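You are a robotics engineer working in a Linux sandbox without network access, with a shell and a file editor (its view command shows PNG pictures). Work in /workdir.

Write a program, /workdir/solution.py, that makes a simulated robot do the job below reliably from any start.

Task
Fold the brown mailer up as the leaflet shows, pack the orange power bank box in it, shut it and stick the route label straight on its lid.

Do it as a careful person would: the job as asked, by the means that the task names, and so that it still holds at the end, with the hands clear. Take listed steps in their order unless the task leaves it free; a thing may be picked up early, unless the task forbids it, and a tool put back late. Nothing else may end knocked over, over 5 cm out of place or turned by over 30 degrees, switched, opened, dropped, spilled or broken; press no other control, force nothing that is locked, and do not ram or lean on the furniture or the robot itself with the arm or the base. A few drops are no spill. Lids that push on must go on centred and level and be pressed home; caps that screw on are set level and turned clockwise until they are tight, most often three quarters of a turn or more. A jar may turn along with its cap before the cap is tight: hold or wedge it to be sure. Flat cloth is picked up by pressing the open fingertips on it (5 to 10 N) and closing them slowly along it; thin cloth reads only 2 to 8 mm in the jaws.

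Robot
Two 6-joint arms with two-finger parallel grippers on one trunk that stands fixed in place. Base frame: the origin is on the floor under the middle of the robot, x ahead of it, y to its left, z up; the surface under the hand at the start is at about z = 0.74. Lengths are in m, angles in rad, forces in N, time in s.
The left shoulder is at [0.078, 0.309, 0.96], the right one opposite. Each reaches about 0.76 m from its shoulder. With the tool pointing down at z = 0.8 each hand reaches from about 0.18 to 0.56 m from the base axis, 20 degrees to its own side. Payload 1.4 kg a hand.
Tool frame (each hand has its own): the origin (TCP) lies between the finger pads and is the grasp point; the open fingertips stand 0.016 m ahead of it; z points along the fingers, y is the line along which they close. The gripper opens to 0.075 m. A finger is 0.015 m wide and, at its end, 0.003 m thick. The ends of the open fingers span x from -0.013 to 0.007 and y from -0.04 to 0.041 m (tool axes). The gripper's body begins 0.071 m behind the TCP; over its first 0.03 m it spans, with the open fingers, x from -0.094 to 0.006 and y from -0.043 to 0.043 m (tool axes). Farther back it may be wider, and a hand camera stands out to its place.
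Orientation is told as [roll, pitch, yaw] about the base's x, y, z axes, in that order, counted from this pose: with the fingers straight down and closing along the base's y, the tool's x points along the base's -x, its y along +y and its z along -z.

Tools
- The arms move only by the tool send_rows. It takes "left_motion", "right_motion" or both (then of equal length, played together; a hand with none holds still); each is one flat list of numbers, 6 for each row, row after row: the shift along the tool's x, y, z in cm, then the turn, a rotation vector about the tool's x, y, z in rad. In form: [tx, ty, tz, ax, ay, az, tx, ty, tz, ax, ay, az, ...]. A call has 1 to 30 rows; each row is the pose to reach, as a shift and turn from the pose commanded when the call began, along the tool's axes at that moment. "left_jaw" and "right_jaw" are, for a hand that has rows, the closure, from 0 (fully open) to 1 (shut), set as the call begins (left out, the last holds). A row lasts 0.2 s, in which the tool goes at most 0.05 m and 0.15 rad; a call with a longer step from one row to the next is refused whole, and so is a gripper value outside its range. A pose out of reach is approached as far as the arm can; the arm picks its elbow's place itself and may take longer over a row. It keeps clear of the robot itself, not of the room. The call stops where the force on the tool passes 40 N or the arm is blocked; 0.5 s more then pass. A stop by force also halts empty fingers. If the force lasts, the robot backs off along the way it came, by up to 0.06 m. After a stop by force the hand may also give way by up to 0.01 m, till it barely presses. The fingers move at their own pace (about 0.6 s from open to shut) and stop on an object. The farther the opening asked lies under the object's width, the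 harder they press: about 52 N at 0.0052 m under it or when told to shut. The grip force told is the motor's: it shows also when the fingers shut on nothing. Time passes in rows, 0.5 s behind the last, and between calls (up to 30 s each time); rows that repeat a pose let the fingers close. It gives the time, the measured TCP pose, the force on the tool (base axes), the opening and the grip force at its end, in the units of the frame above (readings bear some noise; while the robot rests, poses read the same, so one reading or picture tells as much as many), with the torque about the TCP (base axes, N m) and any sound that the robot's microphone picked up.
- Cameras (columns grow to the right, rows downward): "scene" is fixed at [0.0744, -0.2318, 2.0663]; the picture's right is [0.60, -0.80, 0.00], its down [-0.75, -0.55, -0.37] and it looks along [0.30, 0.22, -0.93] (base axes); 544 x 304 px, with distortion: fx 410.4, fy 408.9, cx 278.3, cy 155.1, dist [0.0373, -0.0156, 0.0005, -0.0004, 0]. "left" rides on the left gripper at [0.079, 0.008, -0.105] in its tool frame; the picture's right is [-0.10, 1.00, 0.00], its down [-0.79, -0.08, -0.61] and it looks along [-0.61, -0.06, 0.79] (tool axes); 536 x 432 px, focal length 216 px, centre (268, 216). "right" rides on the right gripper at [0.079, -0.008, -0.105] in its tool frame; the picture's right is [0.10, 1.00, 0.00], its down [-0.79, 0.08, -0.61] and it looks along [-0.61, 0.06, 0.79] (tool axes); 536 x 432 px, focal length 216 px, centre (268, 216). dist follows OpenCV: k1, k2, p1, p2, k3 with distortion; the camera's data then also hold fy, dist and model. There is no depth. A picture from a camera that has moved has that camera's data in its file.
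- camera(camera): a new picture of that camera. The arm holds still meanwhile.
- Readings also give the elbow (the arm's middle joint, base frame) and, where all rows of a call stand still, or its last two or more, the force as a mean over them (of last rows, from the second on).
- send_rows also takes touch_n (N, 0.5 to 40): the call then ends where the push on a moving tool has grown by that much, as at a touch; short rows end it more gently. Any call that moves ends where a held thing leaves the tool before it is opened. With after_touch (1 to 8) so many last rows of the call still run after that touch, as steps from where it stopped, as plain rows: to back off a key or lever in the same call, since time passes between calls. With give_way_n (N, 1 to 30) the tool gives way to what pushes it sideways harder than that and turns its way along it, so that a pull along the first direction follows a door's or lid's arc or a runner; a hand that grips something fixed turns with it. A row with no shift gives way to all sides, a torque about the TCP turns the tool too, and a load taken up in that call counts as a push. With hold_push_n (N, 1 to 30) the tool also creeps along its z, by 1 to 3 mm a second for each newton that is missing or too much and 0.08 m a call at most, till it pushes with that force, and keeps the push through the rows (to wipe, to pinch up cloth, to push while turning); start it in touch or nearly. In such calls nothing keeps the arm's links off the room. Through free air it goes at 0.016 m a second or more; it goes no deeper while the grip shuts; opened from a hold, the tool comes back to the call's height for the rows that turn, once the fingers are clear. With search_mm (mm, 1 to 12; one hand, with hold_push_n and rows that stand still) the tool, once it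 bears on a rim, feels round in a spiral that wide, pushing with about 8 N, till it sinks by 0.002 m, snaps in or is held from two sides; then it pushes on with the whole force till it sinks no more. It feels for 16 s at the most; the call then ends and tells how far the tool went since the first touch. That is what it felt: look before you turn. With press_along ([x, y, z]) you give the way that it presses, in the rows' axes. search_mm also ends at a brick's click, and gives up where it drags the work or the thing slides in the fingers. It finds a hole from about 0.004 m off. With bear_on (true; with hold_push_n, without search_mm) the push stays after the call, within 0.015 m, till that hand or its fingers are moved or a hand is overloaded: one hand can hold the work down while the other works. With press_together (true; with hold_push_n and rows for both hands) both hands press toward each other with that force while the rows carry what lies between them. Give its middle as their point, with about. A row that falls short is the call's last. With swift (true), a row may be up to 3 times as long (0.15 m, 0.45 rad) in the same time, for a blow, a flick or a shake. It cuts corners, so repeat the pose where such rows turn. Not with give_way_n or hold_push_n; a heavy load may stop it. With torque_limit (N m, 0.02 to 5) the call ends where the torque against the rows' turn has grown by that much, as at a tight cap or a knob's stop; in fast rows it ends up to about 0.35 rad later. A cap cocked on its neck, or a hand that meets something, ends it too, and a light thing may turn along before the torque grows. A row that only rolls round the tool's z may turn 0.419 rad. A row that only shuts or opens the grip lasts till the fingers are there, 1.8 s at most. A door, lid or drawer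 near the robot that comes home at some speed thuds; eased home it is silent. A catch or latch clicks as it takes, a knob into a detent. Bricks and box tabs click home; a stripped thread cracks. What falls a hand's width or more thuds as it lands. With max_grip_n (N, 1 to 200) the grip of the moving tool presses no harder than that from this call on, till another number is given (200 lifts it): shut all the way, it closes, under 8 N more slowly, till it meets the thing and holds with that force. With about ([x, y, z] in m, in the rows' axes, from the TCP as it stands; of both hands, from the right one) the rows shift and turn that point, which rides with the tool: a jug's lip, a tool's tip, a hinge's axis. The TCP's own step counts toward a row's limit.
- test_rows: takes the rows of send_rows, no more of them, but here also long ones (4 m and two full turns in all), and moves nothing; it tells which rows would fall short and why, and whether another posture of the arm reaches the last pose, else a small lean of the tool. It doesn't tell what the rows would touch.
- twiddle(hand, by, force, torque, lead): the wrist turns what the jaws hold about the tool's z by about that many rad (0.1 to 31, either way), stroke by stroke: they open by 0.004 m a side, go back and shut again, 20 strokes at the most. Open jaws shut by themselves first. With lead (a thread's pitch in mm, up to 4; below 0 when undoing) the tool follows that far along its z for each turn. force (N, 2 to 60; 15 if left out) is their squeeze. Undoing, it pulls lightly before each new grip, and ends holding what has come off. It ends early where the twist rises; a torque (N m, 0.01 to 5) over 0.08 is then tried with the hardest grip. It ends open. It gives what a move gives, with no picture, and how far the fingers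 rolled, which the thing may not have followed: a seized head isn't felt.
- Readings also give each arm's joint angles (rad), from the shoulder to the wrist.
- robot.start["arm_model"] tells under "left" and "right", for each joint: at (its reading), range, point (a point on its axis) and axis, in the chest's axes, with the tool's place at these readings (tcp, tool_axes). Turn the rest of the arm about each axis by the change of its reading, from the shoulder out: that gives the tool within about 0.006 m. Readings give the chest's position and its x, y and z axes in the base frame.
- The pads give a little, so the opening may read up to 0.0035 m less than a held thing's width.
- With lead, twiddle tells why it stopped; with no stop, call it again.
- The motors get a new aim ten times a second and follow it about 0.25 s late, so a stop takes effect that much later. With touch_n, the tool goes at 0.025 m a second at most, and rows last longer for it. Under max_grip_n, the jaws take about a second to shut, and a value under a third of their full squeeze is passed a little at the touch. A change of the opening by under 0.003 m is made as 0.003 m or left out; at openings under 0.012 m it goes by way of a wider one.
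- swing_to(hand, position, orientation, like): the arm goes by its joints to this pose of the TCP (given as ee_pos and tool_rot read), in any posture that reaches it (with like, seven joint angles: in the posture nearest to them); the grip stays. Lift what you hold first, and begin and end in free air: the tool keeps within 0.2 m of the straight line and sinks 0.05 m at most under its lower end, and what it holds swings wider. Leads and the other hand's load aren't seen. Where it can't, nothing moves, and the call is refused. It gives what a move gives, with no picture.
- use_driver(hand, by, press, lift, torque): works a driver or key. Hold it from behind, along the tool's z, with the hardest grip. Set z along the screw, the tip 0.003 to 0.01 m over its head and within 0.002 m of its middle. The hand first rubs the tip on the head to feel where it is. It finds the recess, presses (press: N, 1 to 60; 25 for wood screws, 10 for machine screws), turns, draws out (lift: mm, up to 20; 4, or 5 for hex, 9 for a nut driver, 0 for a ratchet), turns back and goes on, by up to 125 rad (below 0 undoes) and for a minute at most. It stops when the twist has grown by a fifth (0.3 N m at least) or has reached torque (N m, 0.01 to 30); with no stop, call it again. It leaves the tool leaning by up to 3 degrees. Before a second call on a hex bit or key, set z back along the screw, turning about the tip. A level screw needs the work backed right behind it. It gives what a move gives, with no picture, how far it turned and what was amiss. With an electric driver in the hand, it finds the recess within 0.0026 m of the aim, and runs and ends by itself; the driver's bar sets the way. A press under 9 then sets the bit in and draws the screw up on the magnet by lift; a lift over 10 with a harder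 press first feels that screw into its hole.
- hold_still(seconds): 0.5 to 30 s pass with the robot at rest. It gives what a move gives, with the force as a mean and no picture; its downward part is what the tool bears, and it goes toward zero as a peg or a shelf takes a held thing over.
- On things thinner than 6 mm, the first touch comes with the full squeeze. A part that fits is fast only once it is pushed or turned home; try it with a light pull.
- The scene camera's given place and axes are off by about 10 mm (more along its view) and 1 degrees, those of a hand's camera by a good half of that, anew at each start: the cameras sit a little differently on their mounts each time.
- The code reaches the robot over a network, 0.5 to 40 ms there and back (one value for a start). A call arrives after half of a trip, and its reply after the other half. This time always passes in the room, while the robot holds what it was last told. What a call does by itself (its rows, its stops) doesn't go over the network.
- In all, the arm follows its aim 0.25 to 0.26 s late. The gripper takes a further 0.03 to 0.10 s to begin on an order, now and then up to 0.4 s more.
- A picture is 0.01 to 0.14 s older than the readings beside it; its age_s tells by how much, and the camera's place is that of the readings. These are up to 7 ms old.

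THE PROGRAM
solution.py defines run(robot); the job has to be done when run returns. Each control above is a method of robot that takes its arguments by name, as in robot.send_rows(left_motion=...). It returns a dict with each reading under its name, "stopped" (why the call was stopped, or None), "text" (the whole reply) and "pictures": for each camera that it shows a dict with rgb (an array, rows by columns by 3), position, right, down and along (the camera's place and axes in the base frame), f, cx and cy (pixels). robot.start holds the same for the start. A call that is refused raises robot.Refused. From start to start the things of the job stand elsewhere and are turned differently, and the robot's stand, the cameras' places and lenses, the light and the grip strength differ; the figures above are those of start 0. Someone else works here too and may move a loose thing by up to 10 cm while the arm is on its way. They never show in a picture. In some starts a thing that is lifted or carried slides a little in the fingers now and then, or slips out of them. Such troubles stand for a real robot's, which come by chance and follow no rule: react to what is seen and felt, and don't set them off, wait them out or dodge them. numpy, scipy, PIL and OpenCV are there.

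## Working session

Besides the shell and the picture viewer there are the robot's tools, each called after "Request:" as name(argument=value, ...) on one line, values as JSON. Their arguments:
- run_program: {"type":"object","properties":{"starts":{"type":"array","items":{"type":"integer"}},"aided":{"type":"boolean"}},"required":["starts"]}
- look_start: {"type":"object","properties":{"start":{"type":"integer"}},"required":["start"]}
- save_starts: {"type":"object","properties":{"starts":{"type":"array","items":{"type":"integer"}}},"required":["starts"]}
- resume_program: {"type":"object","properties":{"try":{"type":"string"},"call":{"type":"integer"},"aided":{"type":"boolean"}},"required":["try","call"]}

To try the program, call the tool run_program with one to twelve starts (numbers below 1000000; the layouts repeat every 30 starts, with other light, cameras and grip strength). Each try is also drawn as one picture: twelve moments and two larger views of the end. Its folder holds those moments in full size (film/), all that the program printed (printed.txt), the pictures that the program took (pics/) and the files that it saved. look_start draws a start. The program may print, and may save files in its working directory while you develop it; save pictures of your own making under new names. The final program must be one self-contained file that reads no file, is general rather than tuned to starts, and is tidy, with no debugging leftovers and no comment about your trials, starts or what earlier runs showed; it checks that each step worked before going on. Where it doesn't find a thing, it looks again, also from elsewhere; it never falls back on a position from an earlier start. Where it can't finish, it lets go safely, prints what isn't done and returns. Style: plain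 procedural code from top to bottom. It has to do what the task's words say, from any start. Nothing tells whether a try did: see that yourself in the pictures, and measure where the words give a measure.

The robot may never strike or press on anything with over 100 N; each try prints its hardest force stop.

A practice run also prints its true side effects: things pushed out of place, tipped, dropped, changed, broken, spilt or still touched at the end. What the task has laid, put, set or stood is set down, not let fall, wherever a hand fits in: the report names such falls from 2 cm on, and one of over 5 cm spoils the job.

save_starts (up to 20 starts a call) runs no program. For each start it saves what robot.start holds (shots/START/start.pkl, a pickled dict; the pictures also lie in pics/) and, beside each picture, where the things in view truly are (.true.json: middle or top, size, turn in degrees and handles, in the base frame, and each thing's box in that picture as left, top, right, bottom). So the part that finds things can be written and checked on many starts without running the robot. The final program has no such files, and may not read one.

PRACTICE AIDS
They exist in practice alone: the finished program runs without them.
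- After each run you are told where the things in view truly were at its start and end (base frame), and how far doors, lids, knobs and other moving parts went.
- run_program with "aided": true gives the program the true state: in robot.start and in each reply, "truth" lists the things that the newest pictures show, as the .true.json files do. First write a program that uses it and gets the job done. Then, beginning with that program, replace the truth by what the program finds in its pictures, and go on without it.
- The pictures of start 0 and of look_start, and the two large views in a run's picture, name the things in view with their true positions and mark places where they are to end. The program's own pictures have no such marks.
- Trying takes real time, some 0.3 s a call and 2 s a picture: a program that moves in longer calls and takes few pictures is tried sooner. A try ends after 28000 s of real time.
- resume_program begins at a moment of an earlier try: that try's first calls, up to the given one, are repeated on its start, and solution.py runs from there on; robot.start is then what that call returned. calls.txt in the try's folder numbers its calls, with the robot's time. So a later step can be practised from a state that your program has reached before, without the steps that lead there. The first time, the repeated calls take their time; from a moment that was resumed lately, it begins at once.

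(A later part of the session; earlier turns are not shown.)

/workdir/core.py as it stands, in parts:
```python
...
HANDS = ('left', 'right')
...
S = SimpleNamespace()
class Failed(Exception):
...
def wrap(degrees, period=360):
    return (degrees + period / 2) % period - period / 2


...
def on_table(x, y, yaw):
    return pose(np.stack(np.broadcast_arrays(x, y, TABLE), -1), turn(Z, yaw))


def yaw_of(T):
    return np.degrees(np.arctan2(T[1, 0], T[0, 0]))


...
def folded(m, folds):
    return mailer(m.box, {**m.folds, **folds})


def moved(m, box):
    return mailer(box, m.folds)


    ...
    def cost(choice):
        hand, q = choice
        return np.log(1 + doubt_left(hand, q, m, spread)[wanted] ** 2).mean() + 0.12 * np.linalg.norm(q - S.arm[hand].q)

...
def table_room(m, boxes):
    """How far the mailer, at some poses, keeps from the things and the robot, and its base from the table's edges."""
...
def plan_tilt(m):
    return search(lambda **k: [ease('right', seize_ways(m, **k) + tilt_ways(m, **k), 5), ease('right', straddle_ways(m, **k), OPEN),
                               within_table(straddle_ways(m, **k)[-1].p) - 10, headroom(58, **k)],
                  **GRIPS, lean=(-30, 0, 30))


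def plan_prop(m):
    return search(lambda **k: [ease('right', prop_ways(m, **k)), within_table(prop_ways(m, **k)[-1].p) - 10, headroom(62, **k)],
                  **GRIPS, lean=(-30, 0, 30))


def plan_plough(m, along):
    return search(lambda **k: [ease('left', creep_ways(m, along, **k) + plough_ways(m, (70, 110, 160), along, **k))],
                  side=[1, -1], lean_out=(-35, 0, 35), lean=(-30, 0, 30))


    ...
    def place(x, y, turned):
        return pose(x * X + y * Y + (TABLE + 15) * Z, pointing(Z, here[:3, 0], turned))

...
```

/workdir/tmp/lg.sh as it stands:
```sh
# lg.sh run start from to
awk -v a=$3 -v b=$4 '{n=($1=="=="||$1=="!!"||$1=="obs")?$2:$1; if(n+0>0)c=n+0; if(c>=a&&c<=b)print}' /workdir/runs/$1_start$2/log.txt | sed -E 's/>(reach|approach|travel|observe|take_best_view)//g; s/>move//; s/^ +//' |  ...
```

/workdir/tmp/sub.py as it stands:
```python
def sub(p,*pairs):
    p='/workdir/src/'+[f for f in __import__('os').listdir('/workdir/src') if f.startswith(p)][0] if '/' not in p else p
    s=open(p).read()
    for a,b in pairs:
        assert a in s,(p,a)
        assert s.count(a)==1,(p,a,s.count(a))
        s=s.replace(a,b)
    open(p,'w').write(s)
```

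```bash
cd /workdir; grep '^==\|^!!' runs/098_start68/log.txt | head -24 | cut -c1-120; bash tmp/lg.sh 098 68 180 248 170 | sed 's/fold_walls:[0-9]*>//; s/with_both_hands>//' | grep -v 'wait $'
```

```text
== 81 park_bank at (345,185,-51) t=139 cpu=20
!! 83 park_bank went wrong: the power bank box is not where it was
== 91 park_bank at (344,186,-51) t=157 cpu=21
== 102 pinch_front at (344,186,-51) t=174 cpu=21
== 116 pinch_front at (343,184,-51) t=198 cpu=23
== 129 pinch_front at (344,185,-51) t=221 cpu=24
== 143 carry_by_front (390,180,0) at (344,185,-51) t=245 cpu=33
== 169 fold_front at (392,199,1) t=290 cpu=39
== 184 raise_back at (392,199,1) t=327 cpu=48
!! 197 raise_back went wrong: stopped in row 16 (right hand): the arm was blocked; the commanded pose is now the measure
== 211 carry_by_front (410,60,0) at (389,204,-4) t=388 cpu=54
!! 219 carry_by_front went wrong: the left hand got no proper grip
== 228 carry_by_front (370,20,-20) at (398,231,-10) t=411 cpu=71
== 241 raise_back at (370,19,-20) t=447 cpu=82
!! 241 raise_back went wrong: there is no room for the hand
== 248 raise_back at (370,18,-20) t=464 cpu=91
!! 248 raise_back went wrong: there is no room for the hand
== 253 raise_back at (372,21,-20) t=477 cpu=100
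!! 253 raise_back went wrong: there is no room for the hand
== 258 raise_back at (373,20,-19) t=488 cpu=109
!! 258 raise_back went wrong: there is no room for the hand
== 263 raise_back at (372,21,-20) t=500 cpu=117
!! 263 raise_back went wrong: there is no room for the hand
== 268 raise_back at (372,21,-20) t=511 cpu=126
180 fold_front>let_go>set_jaws l(-29,-53,40)e(-1,-1,2)g30/0 fr=83
181 fold_front>let_go l(-26,-56,88)e(2,-1,1)g30/0 
182 fold_front l(-59,-73,175)e(1,-2,2)g30/0 
obs 184 sl err(-0,1,0) 
== 184 raise_back at (392,199,1) t=327 cpu=48
plan -1 along=-28 side=-1 lean=26
plan 8 side=1 lean_out=-35 lean=-30
185 raise_back l(-29,304,53)e(-0,7,-4)g0/40 
186 raise_back>seize r(-34,-55,80)e(-6,6,1)g45/0 
obs 189 slr err(1,-0,0) 
190 raise_back>seize r(-33,-53,38)e(-6,3,1)g45/0 
191 raise_back>seize>grasp>set_jaws r(-30,-56,37)e(-2,1,-0)g3/53 box(2,3,1)
193 raise_back r(-29,-79,18)e(-0,-0,0)g3/27 fr=47 box(1,-7,-0) tilt20
194 raise_back l(-36,96,39)e(-5,0,-1)g0/40 fr=50 ou-=2 box(1,-4,-0) tilt24
195 raise_back r(-31,-63,34)e(3,-2,0)g3/27 fr=85 box(5,1,-1) tilt23
196 raise_back>set_jaws r(-36,-67,28)e(-3,-6,-6)g75/0 fr=82 tilt23
197 raise_back r(-26,-25,16)e(11,21,11)g75/0 L3:20 ba=37 li=3 box(2,8,2) stopped in row 16 (right hand): the arm was blocked; the commanded pose is now th
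!! 197 raise_back went wrong: stopped in row 16 (right hand): the arm was blocked; the commanded pose is now the measured one
198 back_off l(-35,93,24)e(1,1,-2)g0/40 li=5
199 back_off>set_jaws l(-36,92,24)e(1,1,-2)g0/40 
200 back_off l(-53,131,46)e(4,2,-2)g0/40 ba=30
201 back_off r(-34,-32,6)e(-2,1,1)g75/0 
202 back_off>set_jaws r(-34,-32,6)e(-2,1,1)g75/0 
203 back_off r(-54,-33,52)e(-2,-4,-4)g75/0 ba=18 li=2 box(-2,-4,0) tilt10
204 take_stock r(-64,31,191)e(-3,2,4)g75/0 ou-=-0 box(-11,4,-6) tilt11
205 take_stock>command_anew tilt11
206 take_stock>look tilt11
207 take_stock>look tilt11
208 take_stock>look tilt11
fit 280 [0.0, 0.029, 0.003]
fit 278 [0.0, 0.027, 0.002]
fit 280 [0.0, 0.03, 0.003]
obs 208 slr err(-0,6,-0) fr82/65 ba18/41 li2/-9
209 park l(-219,279,236)e(3,3,2)g0/40 ba=14 li=0 box(2,5,-2) tilt14
210 park>command_anew tilt14
211 park r(-116,-719,235)e(0,0,1)g75/0 tilt14
== 211 carry_by_front (410,60,0) at (389,204,-4) t=388 cpu=54
212 carry_by_front>seize l(-29,-83,72)e(-1,1,-0)g45/0 tilt14
213 carry_by_front>seize>look tilt14
214 carry_by_front>seize>look tilt14
fit 132 [0.096, 0.192]
215 carry_by_front>seize>look tilt14
216 carry_by_front>seize>look tilt14
obs 216 slsl err(-1,7,0) fr82/67 ba14/8 li0/-13?
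217 carry_by_front>seize l(-30,-81,35)e(-4,-0,1)g45/0 box(3,19,-4) tilt2
218 carry_by_front>seize>grasp>set_jaws l(-29,-83,33)e(-2,-0,-2)g0/2 box(1,2,-0) tilt14
219 carry_by_front>seize>grasp>wait tilt14
!! 219 carry_by_front went wrong: the left hand got no proper grip
220 back_off l(-29,-83,33)e(-2,-0,-2)g0/1 tilt14
221 back_off>set_jaws l(-29,-83,33)e(-2,-0,-2)g0/1 tilt14
222 back_off l(-45,-99,83)e(2,-0,0)g0/2 tilt14
223 back_off r(-70,-746,235)e(-1,1,1)g75/0 tilt14
224 back_off>set_jaws r(-70,-746,235)e(-2,1,1)g75/0 tilt14
225 take_stock l(-67,-97,172)e(-0,-2,1)g0/1 tilt14
226 take_stock>look tilt14
227 take_stock>look tilt14
obs 227 sl err(-0,7,0) fr83/77 ba14/5 li0/-10?
228 park l(-247,234,230)e(-6,-3,-4)g0/1 tilt14
== 228 carry_by_front (370,20,-20) at (398,231,-10) t=411 cpu=71
229 carry_by_front>seize l(-29,-61,77)e(-1,2,-0)g45/0 tilt14
230 carry_by_front>seize>look tilt14
231 carry_by_front>seize>look tilt14
obs 231 sl err(-0,5,-0) ba14/-1
232 carry_by_front>seize l(-30,-52,38)e(-2,-1,1)g45/0 tilt14
233 carry_by_front>seize>grasp>set_jaws l(-29,-52,36)e(-1,-0,-1)g2/51 fr=69 tilt13
234 carry_by_front>seize>grasp>wait tilt12
235 carry_by_front>carry l(-28,-50,37)e(-1,-2,-1)g2/27 fr=76 box(7,-209,-10) tilt14
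236 carry_by_front>let_go l(-29,-49,38)e(-1,-1,1)g2/27 tilt14
237 carry_by_front>let_go>set_jaws l(-29,-49,39)e(-1,-2,2)g45/0 tilt14
238 carry_by_front>let_go l(-27,-49,87)e(0,-2,-1)g45/0 tilt14
239 carry_by_front l(-5,4,60)e(-2,-1,-1)g45/0 tilt14
240 carry_by_front>look tilt14
241 carry_by_front>look tilt14
obs 241 sl err(0,3,0) fr76/82 ba14/-1
== 241 raise_back at (370,19,-20) t=447 cpu=82
plan -13 along=-28 side=-1 lean=13
!! 241 raise_back went wrong: there is no room for the hand
242 back_off l(-5,5,59)e(-1,-0,-1)g45/0 tilt14
243 back_off>set_jaws l(-6,5,57)e(-2,-0,-4)g65/0 tilt14
244 back_off r(14,-541,235)e(-3,3,1)g75/0 tilt14
245 back_off>set_jaws r(14,-541,235)e(-3,3,1)g75/0 tilt14
246 take_stock>look tilt14
247 take_stock>look tilt14
obs 247 sl err(1,2,0) fr76/83 ba14/-1
248 park l(-324,397,235)e(0,0,1)g65/0 tilt14
== 248 raise_back at (370,18,-20) t=464 cpu=91
plan -13 along=-28 side=-1 lean=13
!! 248 raise_back went wrong: there is no room for the hand
```

```bash
cd /workdir && cat > tmp/ld.py <<'E'
import sys,pickle,os
os.environ['OMP_NUM_THREADS']='1'
sys.path.insert(0,'/workdir')
import core,harness
from core import *
from harness import I
def load(run,n):
    d=pickle.load(open(f'/workdir/runs/{run}/snaps.pkl','rb'))[n]
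    S.label_taken=None; vars(S).update(d['S']); S.last_step=S.failed_step=None; S.tries=collections.Counter()
    for h in HANDS:
        S.arm[h].lens.rgb=np.zeros(S.arm[h].lens.rgb,np.float32)
    return d
E
cat > tmp/map8.py <<'E'
from ld import *
load('098_start68',184)
m=folded(S.mailer,{'front':80})
yaw=int(sys.argv[1])
for x in (350,390,430,470):
    row=[]
    for y in (60,100,140,180,220):
        mm=moved(m,on_table(x,y,yaw)); t=plan_tilt(mm); p=plan_prop(mm)
        row.append('%4.0f/%3.0f/%3.0f/%3.0f'%(table_room(m,mm.box),t.room,p.room,plan_plough(mm,t.options['along']).room))
    print(yaw,x,' '.join(row),flush=True)
E
cd tmp; (python map8.py -30; python map8.py -15 )> m1.txt & (python map8.py 0; python map8.py 15; python map8.py 30) > m2.txt; wait; cat m1.txt m2.txt
```

```text
-30 350   24/  0/ 26/  2   24/ 18/ 26/-102   24/ 11/ 26/-90   24/-147/  8/-148   24/-150/-148/-148
-30 390   55/ 11/ 25/-103   64/ 16/ 26/-92   64/ -0/ 18/-149   54/-150/-147/-148   17/-150/-148/-149
-30 430   48/  8/ 26/-113   44/  9/ 25/-148   44/-147/  4/-149   40/-150/-148/-149   26/-150/-148/-149
-30 470    8/  3/ 25/-149    4/ -2/ 14/-149    4/-150/-148/-149   -4/-150/-148/-150    4/-150/-148/-150
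-15 350   12/  3/ 26/ 17   12/ 12/ 26/ -9   12/ 16/ 25/-30   12/ -4/ 17/-40   12/-150/-23/-68
-15 390   52/ -1/ 25/ 15   52/ 22/ 25/-15   52/ 15/ 25/-22   52/ -3/ 13/-102   16/-150/-148/-76
-15 430   40/-13/ 25/ 21   36/ 11/ 23/-11   34/ 10/ 20/-30   32/-15/  3/-95    9/-150/-148/-85
-15 470   -4/-12/ 22/ 21   -8/  0/ 14/  8   -8/  4/ 11/-116  -12/-150/-148/-106  -16/-150/-148/-149
0 350   12/-12/ 25/ 15   12/  2/ 25/  7   12/ 15/ 21/  1   12/  5/  8/ -8   12/ -1/ 11/  6
0 390   52/-24/ 25/ 22   52/ -1/ 25/ 22   52/ 12/ 22/ 21   52/  6/ 11/ 12   23/  2/  7/  2
0 430   38/-29/ 25/ 23   36/-17/ 22/ 22   32/  4/ 14/ 21   30/-10/  3/ -2    9/ -7/ -1/  1
0 470   -4/-32/ 22/ 22   -8/-32/ 15/ 22  -12/ -5/  5/ 16  -12/-19/-12/  1  -16/-22/-16/-13
15 350   12/-14/ 25/ 18   12/-12/ 25/ -8   12/  1/ 25/-10   12/ 14/ 18/-17   12/  0/  8/-24
15 390   52/-13/ 25/ 23   52/-15/ 25/  8   52/ -7/ 21/  4   52/ 10/ 12/  1   52/-42/  1/ -2
15 430   36/-19/ 25/ 23   36/-18/ 21/ 22   32/-24/ 14/ 20   28/  2/  5/ 20   28/-53/-41/ 18
15 470   -6/-18/ 20/ 23   -8/-24/ 14/ 23  -12/-28/  6/ 23  -13/-69/-56/ 23  -16/-62/-50/ 22
30 350   20/-13/ 25/-12   20/  5/ 25/-49   20/ -2/ 25/-49   20/ 14/ 17/-32   20/  7/  8/-32
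30 390   60/-18/ 25/  5   60/  6/ 25/  3   60/  5/ 19/  2   60/  2/ 11/-15   60/  1/  2/-20
30 430   41/-18/ 24/ 19   40/  6/ 19/ 19   36/  5/ 12/ -0   33/  4/  4/ -1   34/-102/-86/ -3
30 470    4/-10/ 17/ 19   -4/-11/ 12/ 18   -8/  5/  4/ 15   -8/-118/-101/ 13    8/-111/-94/ 14
```

```bash
cd /workdir && PYTHONPATH=tmp python - <<'E'
from sub import sub
sub('i_',("(3, 1.5, 16), (3, 3, 0)","(3, 1.5, 11), (3, 3, 0)"))
sub('h_',
('''    """A place for the mailer at which all of some plans leave room: where it is, or else near a liked place."""
''','''    """A place for the mailer at which all of some plans leave room: where it is, or else near a liked place.

    The first dozen places that are tried lie well apart; the others lie next to the best so far.
    """
'''),
("""    trials, here = [], abs(wrap(yaw_of(m.box) - liked[2])) < 38
    for _ in range(12):
        box = m.box if here and not trials else boxes[cost.argmin()]
        bonus = (box is m.box) * (13 if S.last_step in (carry_by_front, carry_by_side) else 7)
        room = table_room(m, box) + bonus
        for planner in list(planners):
            if room > max([worst for worst, _ in trials], default=-1e3):
                room = min(room, planner(moved(m, box)).room + bonus)
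                planners = [planner] + [other for other in planners if other is not planner]
        trials.append((room, box))
        if room > 14 - 1.2 * len(trials):
            break
        apart = np.c_[boxes[:, :2, 3] - box[:2, 3], wrap(liked[2] + offsets[:, 2] - yaw_of(box))] / [45, 45, 18]
        cost += 2.5 * np.exp(-(apart ** 2).sum(1))
    return max(trials, key=lambda trial: trial[0])[1]
""","""    staying = 0 if S.failed_step else 13 if S.last_step in (carry_by_front, carry_by_side) else 7
    box = m.box if abs(wrap(yaw_of(m.box) - liked[2])) < 38 else boxes[cost.argmin()]
    best, most = box, -1e3

    def apart(T):
        return np.linalg.norm(np.c_[boxes[:, :2, 3] - T[:2, 3], 2.2 * wrap(liked[2] + offsets[:, 2] - yaw_of(T))], axis=1)

    for trial in range(32):
        bonus = staying * (box is m.box)
        room = table_room(m, box) + bonus
        for planner in list(planners):
            if room > most:
                room = min(room, planner(moved(m, box)).room + bonus)
                planners = [planner] + [other for other in planners if other is not planner]
        if room > most:
            best, most = box, room
        if most > max(13 - 1.2 * trial, 9):
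            break
        cost += 2.5 * np.exp(-(apart(box) / 45) ** 2) + 1e3 * (apart(box) < 9)
        box = boxes[(cost + (trial > 10) * apart(best) / 3).argmin()]
    return best
"""))
E
bash tmp/lg.sh 098 63 676 724 260 | sed 's/label_lid:[0-9]*>//; s/with_both_hands>//' | grep -v 'wait $' | head -48; n=$(grep '^==.*pack_bank' runs/098_start63/log.txt | head -1 | awk '{print $2}'); bash tmp/lg.sh 098 63 $n $((n+20)) | sed 's/pack_and_shut:[0-9]*>//'
```

```text
676 take_label>settle r(432,34,79)e(2,1,0)g24/0 
677 take_label r(442,57,79)e(-0,-0,0)g24/0 
678 take_label>grasp>set_jaws r(441,59,80)e(2,1,1)g0/41 label(447,-258,821,-114,0)
680 take_label r(441,60,142)e(3,1,2)g0/41 label(444,-256,870,-114,34)
== 680 lay_label at (398,196,-93) t=1187 cpu=153
681 lay_label>aim_label>make_room>park l(-291,-220,236)e(-0,1,2)g0/42 
682 lay_label>aim_label r(19,-21,126)e(-2,2,-0)g0/41 label(394,175,854,-93,34)
683 lay_label>aim_label>settle r(22,-20,124)e(-1,-1,-2)g0/41 label(394,173,851,-94,34)
684 lay_label>aim_label>settle r(21,-20,123)e(-2,-0,-4)g0/41 
685 lay_label>aim_label>see_label l(6,27,219)e(-1,-1,-2)g0/41 
obs 689 slr err(-0,-1,1) in+94/98
690 lay_label r(20,-12,116)e(-1,0,4)g0/41 label(401,175,843,-93,34)
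691 lay_label>settle r(21,-13,106)e(-2,-1,-7)g0/41 label(400,173,831,-93,36)
692 lay_label>settle r(18,-12,118)e(-1,2,6)g0/41 label(403,176,848,-93,33)
693 lay_label r(25,-18,70)e(2,-5,-0)g0/41 label(402,168,810,-94,8)
694 lay_label l(11,28,122)e(0,0,-1)g0/42 
695 lay_label l(21,7,63)e(-0,0,1)g0/42 label(400,168,807,-94,0)
696 lay_label r(24,-19,67)e(1,-3,-8)g12/0  right hand out of reach, approached as far as the arm can: row 2 (row 2: the arm would meet the other arm; short by 0.014 m and 0.017 rad)
!! 696 lay_label went wrong: the arm fell short of a pose
697 back_off l(21,8,62)e(1,0,1)g0/42 label(400,168,806,-94,4)
698 back_off>set_jaws l(21,8,62)e(1,0,1)g0/41 
699 back_off l(11,19,115)e(3,-1,-0)g0/42 label(400,168,806,-94,9)
700 back_off r(25,-17,71)e(2,-1,2)g12/0 
701 back_off>set_jaws r(25,-16,75)e(3,-2,6)g32/0 label(399,168,804,-94,4)
702 back_off r(22,-22,94)e(10,1,-26)g32/0 L3:13 label(399,168,800,-94,2) right hand out of reach, approached as far as the arm can: row 3 (row 3: the arm would meet the other arm; short by 0.008 m and 0.0 rad)
!! 702 back_off went wrong: the arm fell short of a pose
703 back_off r(24,-22,97)e(1,-2,-1)g32/0 
704 back_off>set_jaws r(25,-21,96)e(2,-3,-1)g52/0 
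705 back_off r(25,-21,96)e(2,-3,-52)g52/0 L3:19  right hand out of reach, approached as far as the arm can: row 1 (row 1: the arm would meet the other arm; short by 0.01 m and 0.0 rad)
!! 705 back_off went wrong: the arm fell short of a pose
706 back_off r(29,-22,93)e(0,-4,-6)g52/0 
707 back_off>set_jaws r(28,-22,94)e(1,-4,-5)g72/0 
708 back_off r(23,-23,102)e(-0,1,-47)g72/0 L3:20  right hand out of reach, approached as far as the arm can: row 1 (row 1: the arm would meet the other arm; short by 0.007 m and 0.0 rad)
!! 708 back_off went wrong: the arm fell short of a pose
obs 711 slr err(-0,-1,0) in+94/98
712 park l(-289,-219,235)e(-1,-1,1)g0/42 
713 park r(708,-150,232)e(-1,-0,-2)g72/0 
714 park>command_anew 
== 714 rub_label at (397,197,-94) t=1238 cpu=155
plan -6 _=30 bearing=0 side=1 bearing=145 rise=69 roll=33
!! 714 rub_label went wrong: there is no room for the hand
715 back_off l(-289,-220,235)e(-2,-1,1)g0/42 
716 back_off>set_jaws l(-289,-220,235)e(-2,-1,1)g0/42 
717 back_off r(708,-151,232)e(-1,-1,0)g72/0 
718 back_off>set_jaws r(708,-149,232)e(1,-1,0)g75/0 
obs 719 s err(-2,-1,0) in+94/98?
== 719 rub_label at (397,198,-94) t=1243 cpu=156
plan -6 _=30 bearing=-0 side=1 bearing=145 rise=70 roll=31
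561 let_go l(-85,-32,80)e(4,-1,3)g30/0 
== 561 pack_bank at (405,198,-93) t=946 cpu=135
plan -2 side=1 turned=180 lean=28
562 pack_bank>park r(707,-170,235)e(0,-0,1)g26/0 
563 pack_bank>park>command_anew 
564 pack_bank>take_bank l(-360,37,73)e(-1,1,-3)g75/0 
565 pack_bank>take_bank>command_anew 
567 pack_bank>take_bank l(-359,35,11)e(-2,-1,-0)g75/0 
568 pack_bank>take_bank>grasp>set_jaws l(-358,35,7)e(-2,-2,-4)g49/15 
569 pack_bank>take_bank>grasp>wait 
570 pack_bank l(-360,38,54)e(1,-1,-2)g49/16 bank(466,554,802,137,1)
571 pack_bank l(-99,-8,193)e(-2,99,101)g49/15 L5:72 bank(402,307,926,-14,25)
572 pack_bank l(3,-4,85)e(-3,-3,-7)g49/15 bank(403,196,832,-93,1)
obs 574 sl err(-1,-1,-1) li-26/-10 tu44/0
575 pack_bank l(1,-3,85)e(-3,-2,-7)g49/15 
576 pack_bank>set_bank_down l(-0,-3,42)e(-2,-1,22)g49/15 to+=85 in+=95 bank(403,198,789,-93,0)
577 pack_bank>set_bank_down l(-0,-3,43)e(-3,-1,32)g49/15 
578 pack_bank>set_bank_down>set_jaws l(-0,3,45)e(3,-1,34)g62/0 bank(404,199,758,-93,0)
579 pack_bank>set_bank_down l(-2,4,102)e(5,0,3)g62/0 
fit 207 [0.001, 0.032]
fit 222 [0.182, 0.0]
```

```bash
cd /workdir; wc -l src/*.py; ls runs | tail -12
```

```text
   208 src/a_geometry.py
   184 src/b_arm.py
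   347 src/c_motion.py
   334 src/d_vision.py
    94 src/e_room.py
   155 src/f_calibrate.py
   213 src/g_observe.py
   251 src/h_carry.py
   162 src/i_walls.py
   283 src/j_sides.py
   101 src/k_bank.py
   239 src/l_lid.py
   142 src/m_label.py
    63 src/n_run.py
  2776 total
097_start21
097_start38
097_start39
097_start45
097_start5
097_start50
098_start60
098_start63
098_start68
098_start71
098_start74
098_start83
```

```bash
cd /workdir; cat src/g_observe.py src/n_run.py
```

```text
# ---------------------------------------------------------------- looking round

def looks_at(hand, target, near, far, lowest, highest=85):
    """Random postures, well clear of everything, in which the hand's camera looks at a point from between two distances."""
    random, n = np.random.default_rng(2), 2500
    bearing, rise = random.uniform(0, 360, (n, 1)), random.uniform(lowest, highest, (n, 1))
    out = cos(rise) * (cos(bearing) * X + sin(bearing) * Y) + sin(rise) * Z
    lens = pointing(random.normal(0, 0.1, (n, 3)) - out, X + 0.01 * Y, random.uniform(0, 360, (n, 1))) @ turn(X, -15)
    q = posture(hand, pose(target + out * random.uniform(near, far, (n, 1)), lens) @ inverse(S.arm[hand].mount))
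    q = q[(joint_margin(q) > 0.1) & (q[:, 2] > 0.6)]
    return q[clearance(hand, q, OPEN, obstacles() + blocks_of(S.mailer)) > 32]


def find(finder, what):
    """Find a thing in the scene picture; failing that with the free hands parked, and then from their cameras."""
    free = [hand for hand in HANDS if not S.arm[hand].busy]
    for camera in ['scene', 'scene'] + 2 * free:
        if camera != 'scene':
            postures = looks_at(camera, np.array([450, -180 * SIDE[camera], TABLE]), 380, 480, 55)
            travel(camera, postures[np.random.default_rng().integers(len(postures))])
        found = finder(look(camera))
        if found is not None:
            return found
        for hand in free:
            park(hand)
    raise Failed(f'{what} is not to be seen')


def survey():
    """Find everything on the table."""
    for hand in HANDS:
        park(hand, OPEN)
    S.table = find(find_table, 'the table')
    S.edges = GRID[S.table].min(0)[:2], GRID[S.table].max(0)[:2]
    S.things['leaflet'] = (find(find_leaflet, 'the leaflet') @ LEAFLET_AT, LEAFLET)
    S.things['feeder'] = (find(find_feeder, 'the label feeder') @ FEEDER_AT, FEEDER)
    S.mailer = mailer(find(find_blank, 'the mailer'), FLAT)
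    S.things['bank'] = (find(find_bank, 'the power bank box'), BANK)


def hidden(eye, points, balls):
    rays = points - eye
    shares = np.clip((balls[0] - eye) @ rays.T / (rays ** 2).sum(1), 0, 1)
    return (np.linalg.norm(eye + shares[..., None] * rays - balls[0][:, None], axis=-1) < balls[1][:, None]).any(0)


def doubt_left(hand, q, m, spread):
    """How unsure the mailer's pose and creases would still be after a picture from a posture."""
    view, own = view_from(hand, forward(hand, q)), arm_balls(hand, q, S.arm[hand].gap)
    eye, edges = view.T[:3, 3], visible_edges(view, m, slice(None, None, 2))
    seen = ~hidden(eye, edges.points, (own[0][:18], own[1][:18] + 3)) & ~hidden(eye, edges.points, balls_now(OTHER[hand]))
    rays = edges.points - eye
    behind = eye + rays * (TABLE - eye[2]) / np.minimum(rays[:, 2:], -1)
    backed = edges.clear & (within_table(behind) > 10) & (behind[:, 0] < S.things['leaflet'][0][0, 3] - 90)
    camera, rates = edge_rates(view, edges, m)
    J = np.c_[rates, camera]
    information = (J.T * seen * np.where(backed, 1, 0.04)) @ J + np.diag(np.r_[spread, spreads(1.3, 0.3)] ** -2.0)
    return np.sqrt(np.diag(np.linalg.inv(information)))[:len(spread)]


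def take_best_view(hands, m, doubts, highest=85):
    """Bring one of some hands to where its camera tells most about the creases that are in doubt."""
    spread, names = mailer_spread(2.5, 1, doubts), [name for name in doubts if doubts[name] > 4]
    target = np.mean([(m.poses[name] @ MIDDLE[name])[:3, 3] for name in names], 0)
    wanted = [5 + NAMES.index(name) for name in names]

    def cost(choice):
        hand, q = choice
        return np.log(1 + doubt_left(hand, q, m, spread)[wanted] ** 2).mean() + 0.12 * np.linalg.norm(q - S.arm[hand].q)

    choices = [(hand, q) for hand in hands if not S.arm[hand].busy
               for q in looks_at(hand, target, 170, 330, 12, highest)[:70 // len(hands)]]
    for hand, q in sorted(choices, key=cost)[:3]:
        try:
            return travel(hand, q)
        except Failed:
            continue


def shows_mailer(hand):
    view = view_from(hand, tool_pose(hand))
    return visible_edges(view, S.mailer, slice(None, None, 2)).clear.sum() > 25 and pixel_size(view, S.mailer.box) < 2


def observe(folds=None, shift=2.5, eyes=(), guesses=()):
    """Find the mailer anew. `folds` gives the expected angle and its doubt for creases that have changed.

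    One of the hands in `eyes` first goes to where it sees those creases best. `guesses` are other states that they may be in.
    """
    folds = {name: (angle, 3) for name, angle in S.mailer.folds.items() if abs(angle) > 3} | (folds or {})
    m = S.mailer = folded(S.mailer, {name: angle for name, (angle, _) in folds.items()} | S.fixed)
    doubts = {name: doubt for name, (_, doubt) in folds.items() if name not in S.fixed}
    if eyes and max(doubts.values(), default=0) > 4:
        take_best_view(eyes, m, doubts)
    for widen in (1, 2, 3):
        views = [look('scene')] + [look(hand) for hand in HANDS if shows_mailer(hand)]
        if widen > 1:
            m = moved(m, search_mailer(views[0], m, [(130, 10, 42, 6), (8, 2, 6, 2)])[0])
        spread = mailer_spread(shift, shift / 2.5, {name: doubt * widen for name, doubt in doubts.items()})
        fit = max((track_mailer(views, folded(m, guess | S.fixed), spread) for guess in ({}, *guesses)),
                  key=lambda fit: 30 * fit.count + sum(cover(view, fit.mailer) for view in views))
        if fit.count > 60 and max(misfit(view, fit.mailer) for view in views) < 0.03 * widen:
            S.mailer = mailer(on_table(*fit.mailer.box[:2, 3], yaw_of(fit.mailer.box)), fit.mailer.folds | S.fixed)
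            return
        if widen > 1:
            for hand in HANDS:
                if not S.arm[hand].busy:
                    park(hand)
    raise Failed('the mailer does not look as expected')


def sprung(folds):
    """Roughly where creases spring back to from some angles."""
    return {name: 0.6 * angle for name, angle in folds.items()}


def make_room(hand, ways):
    """Park the other hand, if it is free and in the way."""
    other = OTHER[hand]
    if not S.arm[other].busy and gap_between(stance_at(hand, ways, OPEN), stance_now(other)) < 32:
        park(other)


def reach(hand, ways, gap):
    """Travel to the first of some waypoints."""
    make_room(hand, ways)
    travel(hand, posture(hand, pose_of(ways[0])), gap)
    return ways


def approach(hand, ways_for, gap):
    """Travel to the first of the waypoints that ways_for(mailer) gives, look again from there, and give them anew."""
    before = reach(hand, ways_for(S.mailer), gap)
    observe()
    ways = ways_for(S.mailer)
    if np.linalg.norm(ways[0].p - before[0].p) > 20:
        raise Failed('the mailer was moved')
    return ways


def grasp(hand, force, least, most):
    """Shut the jaws, and check by their opening that they hold what they should."""
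    set_jaws(hand, 0, force)
    wait(0.5)
    if not least < S.arm[hand].gap < most:
        raise Failed(f'the {hand} hand got no proper grip')
    S.arm[hand].busy = True


def let_go(hand, gap=30, back=50):
    if S.arm[hand].push.any():
        move({hand: [shifted(way_now(hand))]})
    set_jaws(hand, gap, 200)
    S.arm[hand].busy, S.arm[hand].load = False, NO_LOAD
    move({hand: [shifted(way_now(hand), back=back)]}, 80)


def back_off(hand):
    """Let go of what a hand holds, and draw it back. The power bank box is set down first; the label is kept."""
    arm, blocks = S.arm[hand], obstacles() + blocks_of(S.mailer)
    if hand == 'right' and S.label_taken:
        return
    if len(arm.load) and 44 < arm.gap < 54:
        put_bank_back(hand)
    move({hand: [shifted(way_now(hand))]})
    set_jaws(hand, min(OPEN, arm.gap + 20) * (arm.gap > 1), 200)
    arm.busy, arm.load = False, NO_LOAD
    if clearance(hand, arm.q, arm.gap, blocks) < 25:
        retreats = [shifted(way_now(hand), up * Z - SIDE[hand] * out * Y, back) for up, out, back in
                    ((12, 0, 45), (45, 0, 15), (10, 40, 25), (50, 0, 0), (5, 50, 0), (20, 0, 15))]
        q = posture(hand, np.array([pose_of(w) for w in retreats]))
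        own = stance(hand, q, motor_aims(hand, q), arm.gap)
        rooms = np.minimum.reduce([300 * joint_margin(q), gap_to_body(own), gap_between(own, stance_now(OTHER[hand]))])
        move({hand: [retreats[np.argmax(np.nan_to_num(rooms, nan=-300).clip(max=4))]]}, 60)


def with_both_hands(action):
    """Do something with each hand; one that cannot tries again after the other."""
    waiting = sorted(HANDS, key=lambda hand: S.arm[hand].busy)
    for _ in range(4):
        if waiting:
            try:
                action(waiting[0])
                del waiting[0]
            except Failed as reason:
                print(f'{action.__name__} went wrong: {reason}')
                waiting.reverse()


def attempt(step, *arguments):
    """Run one step; if it goes wrong, back off and see how things stand.

    A step notes in S.unsure the creases that it has begun to work on, with the angles that they are to take.
    """
    S.last_step, S.failed_step, S.unsure = step, None, {}
    S.tries[step] += 1
    try:
        step(*arguments)
    except Failed as reason:
        print(f'{step.__name__} went wrong: {reason}')
        S.failed_step, S.failures = step, S.failures + 1
        with_both_hands(back_off)
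        take_stock()
        with_both_hands(park)


def take_stock():
    try:
        observe({name: (angle, 16) for name, angle in S.unsure.items()}, 10, HANDS, [S.mailer.folds, sprung(S.unsure)])
    except Failed as reason:
        print(reason)
    if 'bank' not in S.things and not S.packed:
        S.things['bank'] = (find(find_bank, 'the power bank box'), BANK)
# ---------------------------------------------------------------- the job

def measure_up():
    for _ in range(3):
        try:
            return calibrate()
        except Failed as reason:
            print('Measuring up went wrong:', reason)
    raise Failed('the arms could not be calibrated')


def until(done, work, most, what):
    """Work on one stage of the job, a step at a time, till it is seen to be done."""
    S.last_step = S.failed_step = None
    for _ in range(most):
        if done():
            return
        work()
    if not done():
        raise Failed(what)


def fold_walls():
    until(bank_is_clear, lambda: attempt(park_bank), 5, 'the power bank box is in the way')
    until(lambda: S.mailer.folds['back'] > 86, work_on_walls, 34, 'the front and back walls are not up')


def fold_sides():
    for mark in '-+':
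        until(lambda: 'inner' + mark in S.fixed, lambda: work_on_side(mark), 20, 'a side wall is not rolled in')
        if S.arm['right'].busy:
            attempt(let_go, 'right', 30, 55)


def pack_and_shut():
    until(lambda: 'lid' in S.fixed, work_on_lid, 16, 'the mailer is not packed and shut')


def label_lid():
    until(lambda: S.labelled, lambda: attempt(lay_label if S.label_taken else take_label), 8, 'the label is not on the lid')
    until(lambda: S.rubbed, lambda: attempt(rub_label), 2, 'the label is not rubbed down')


def do_job():
    fold_walls()
    fold_sides()
    pack_and_shut()
    label_lid()


def run(robot):
    wake_up(robot)
    S.packed = S.label_taken = S.labelled = S.rubbed = False
    try:
        measure_up()
        do_job()
        print('Done.')
    except Failed as reason:
        print('Not done:', reason)
    if S.label_taken:
        attempt(put_label_back)
    with_both_hands(back_off)
    with_both_hands(park)
```

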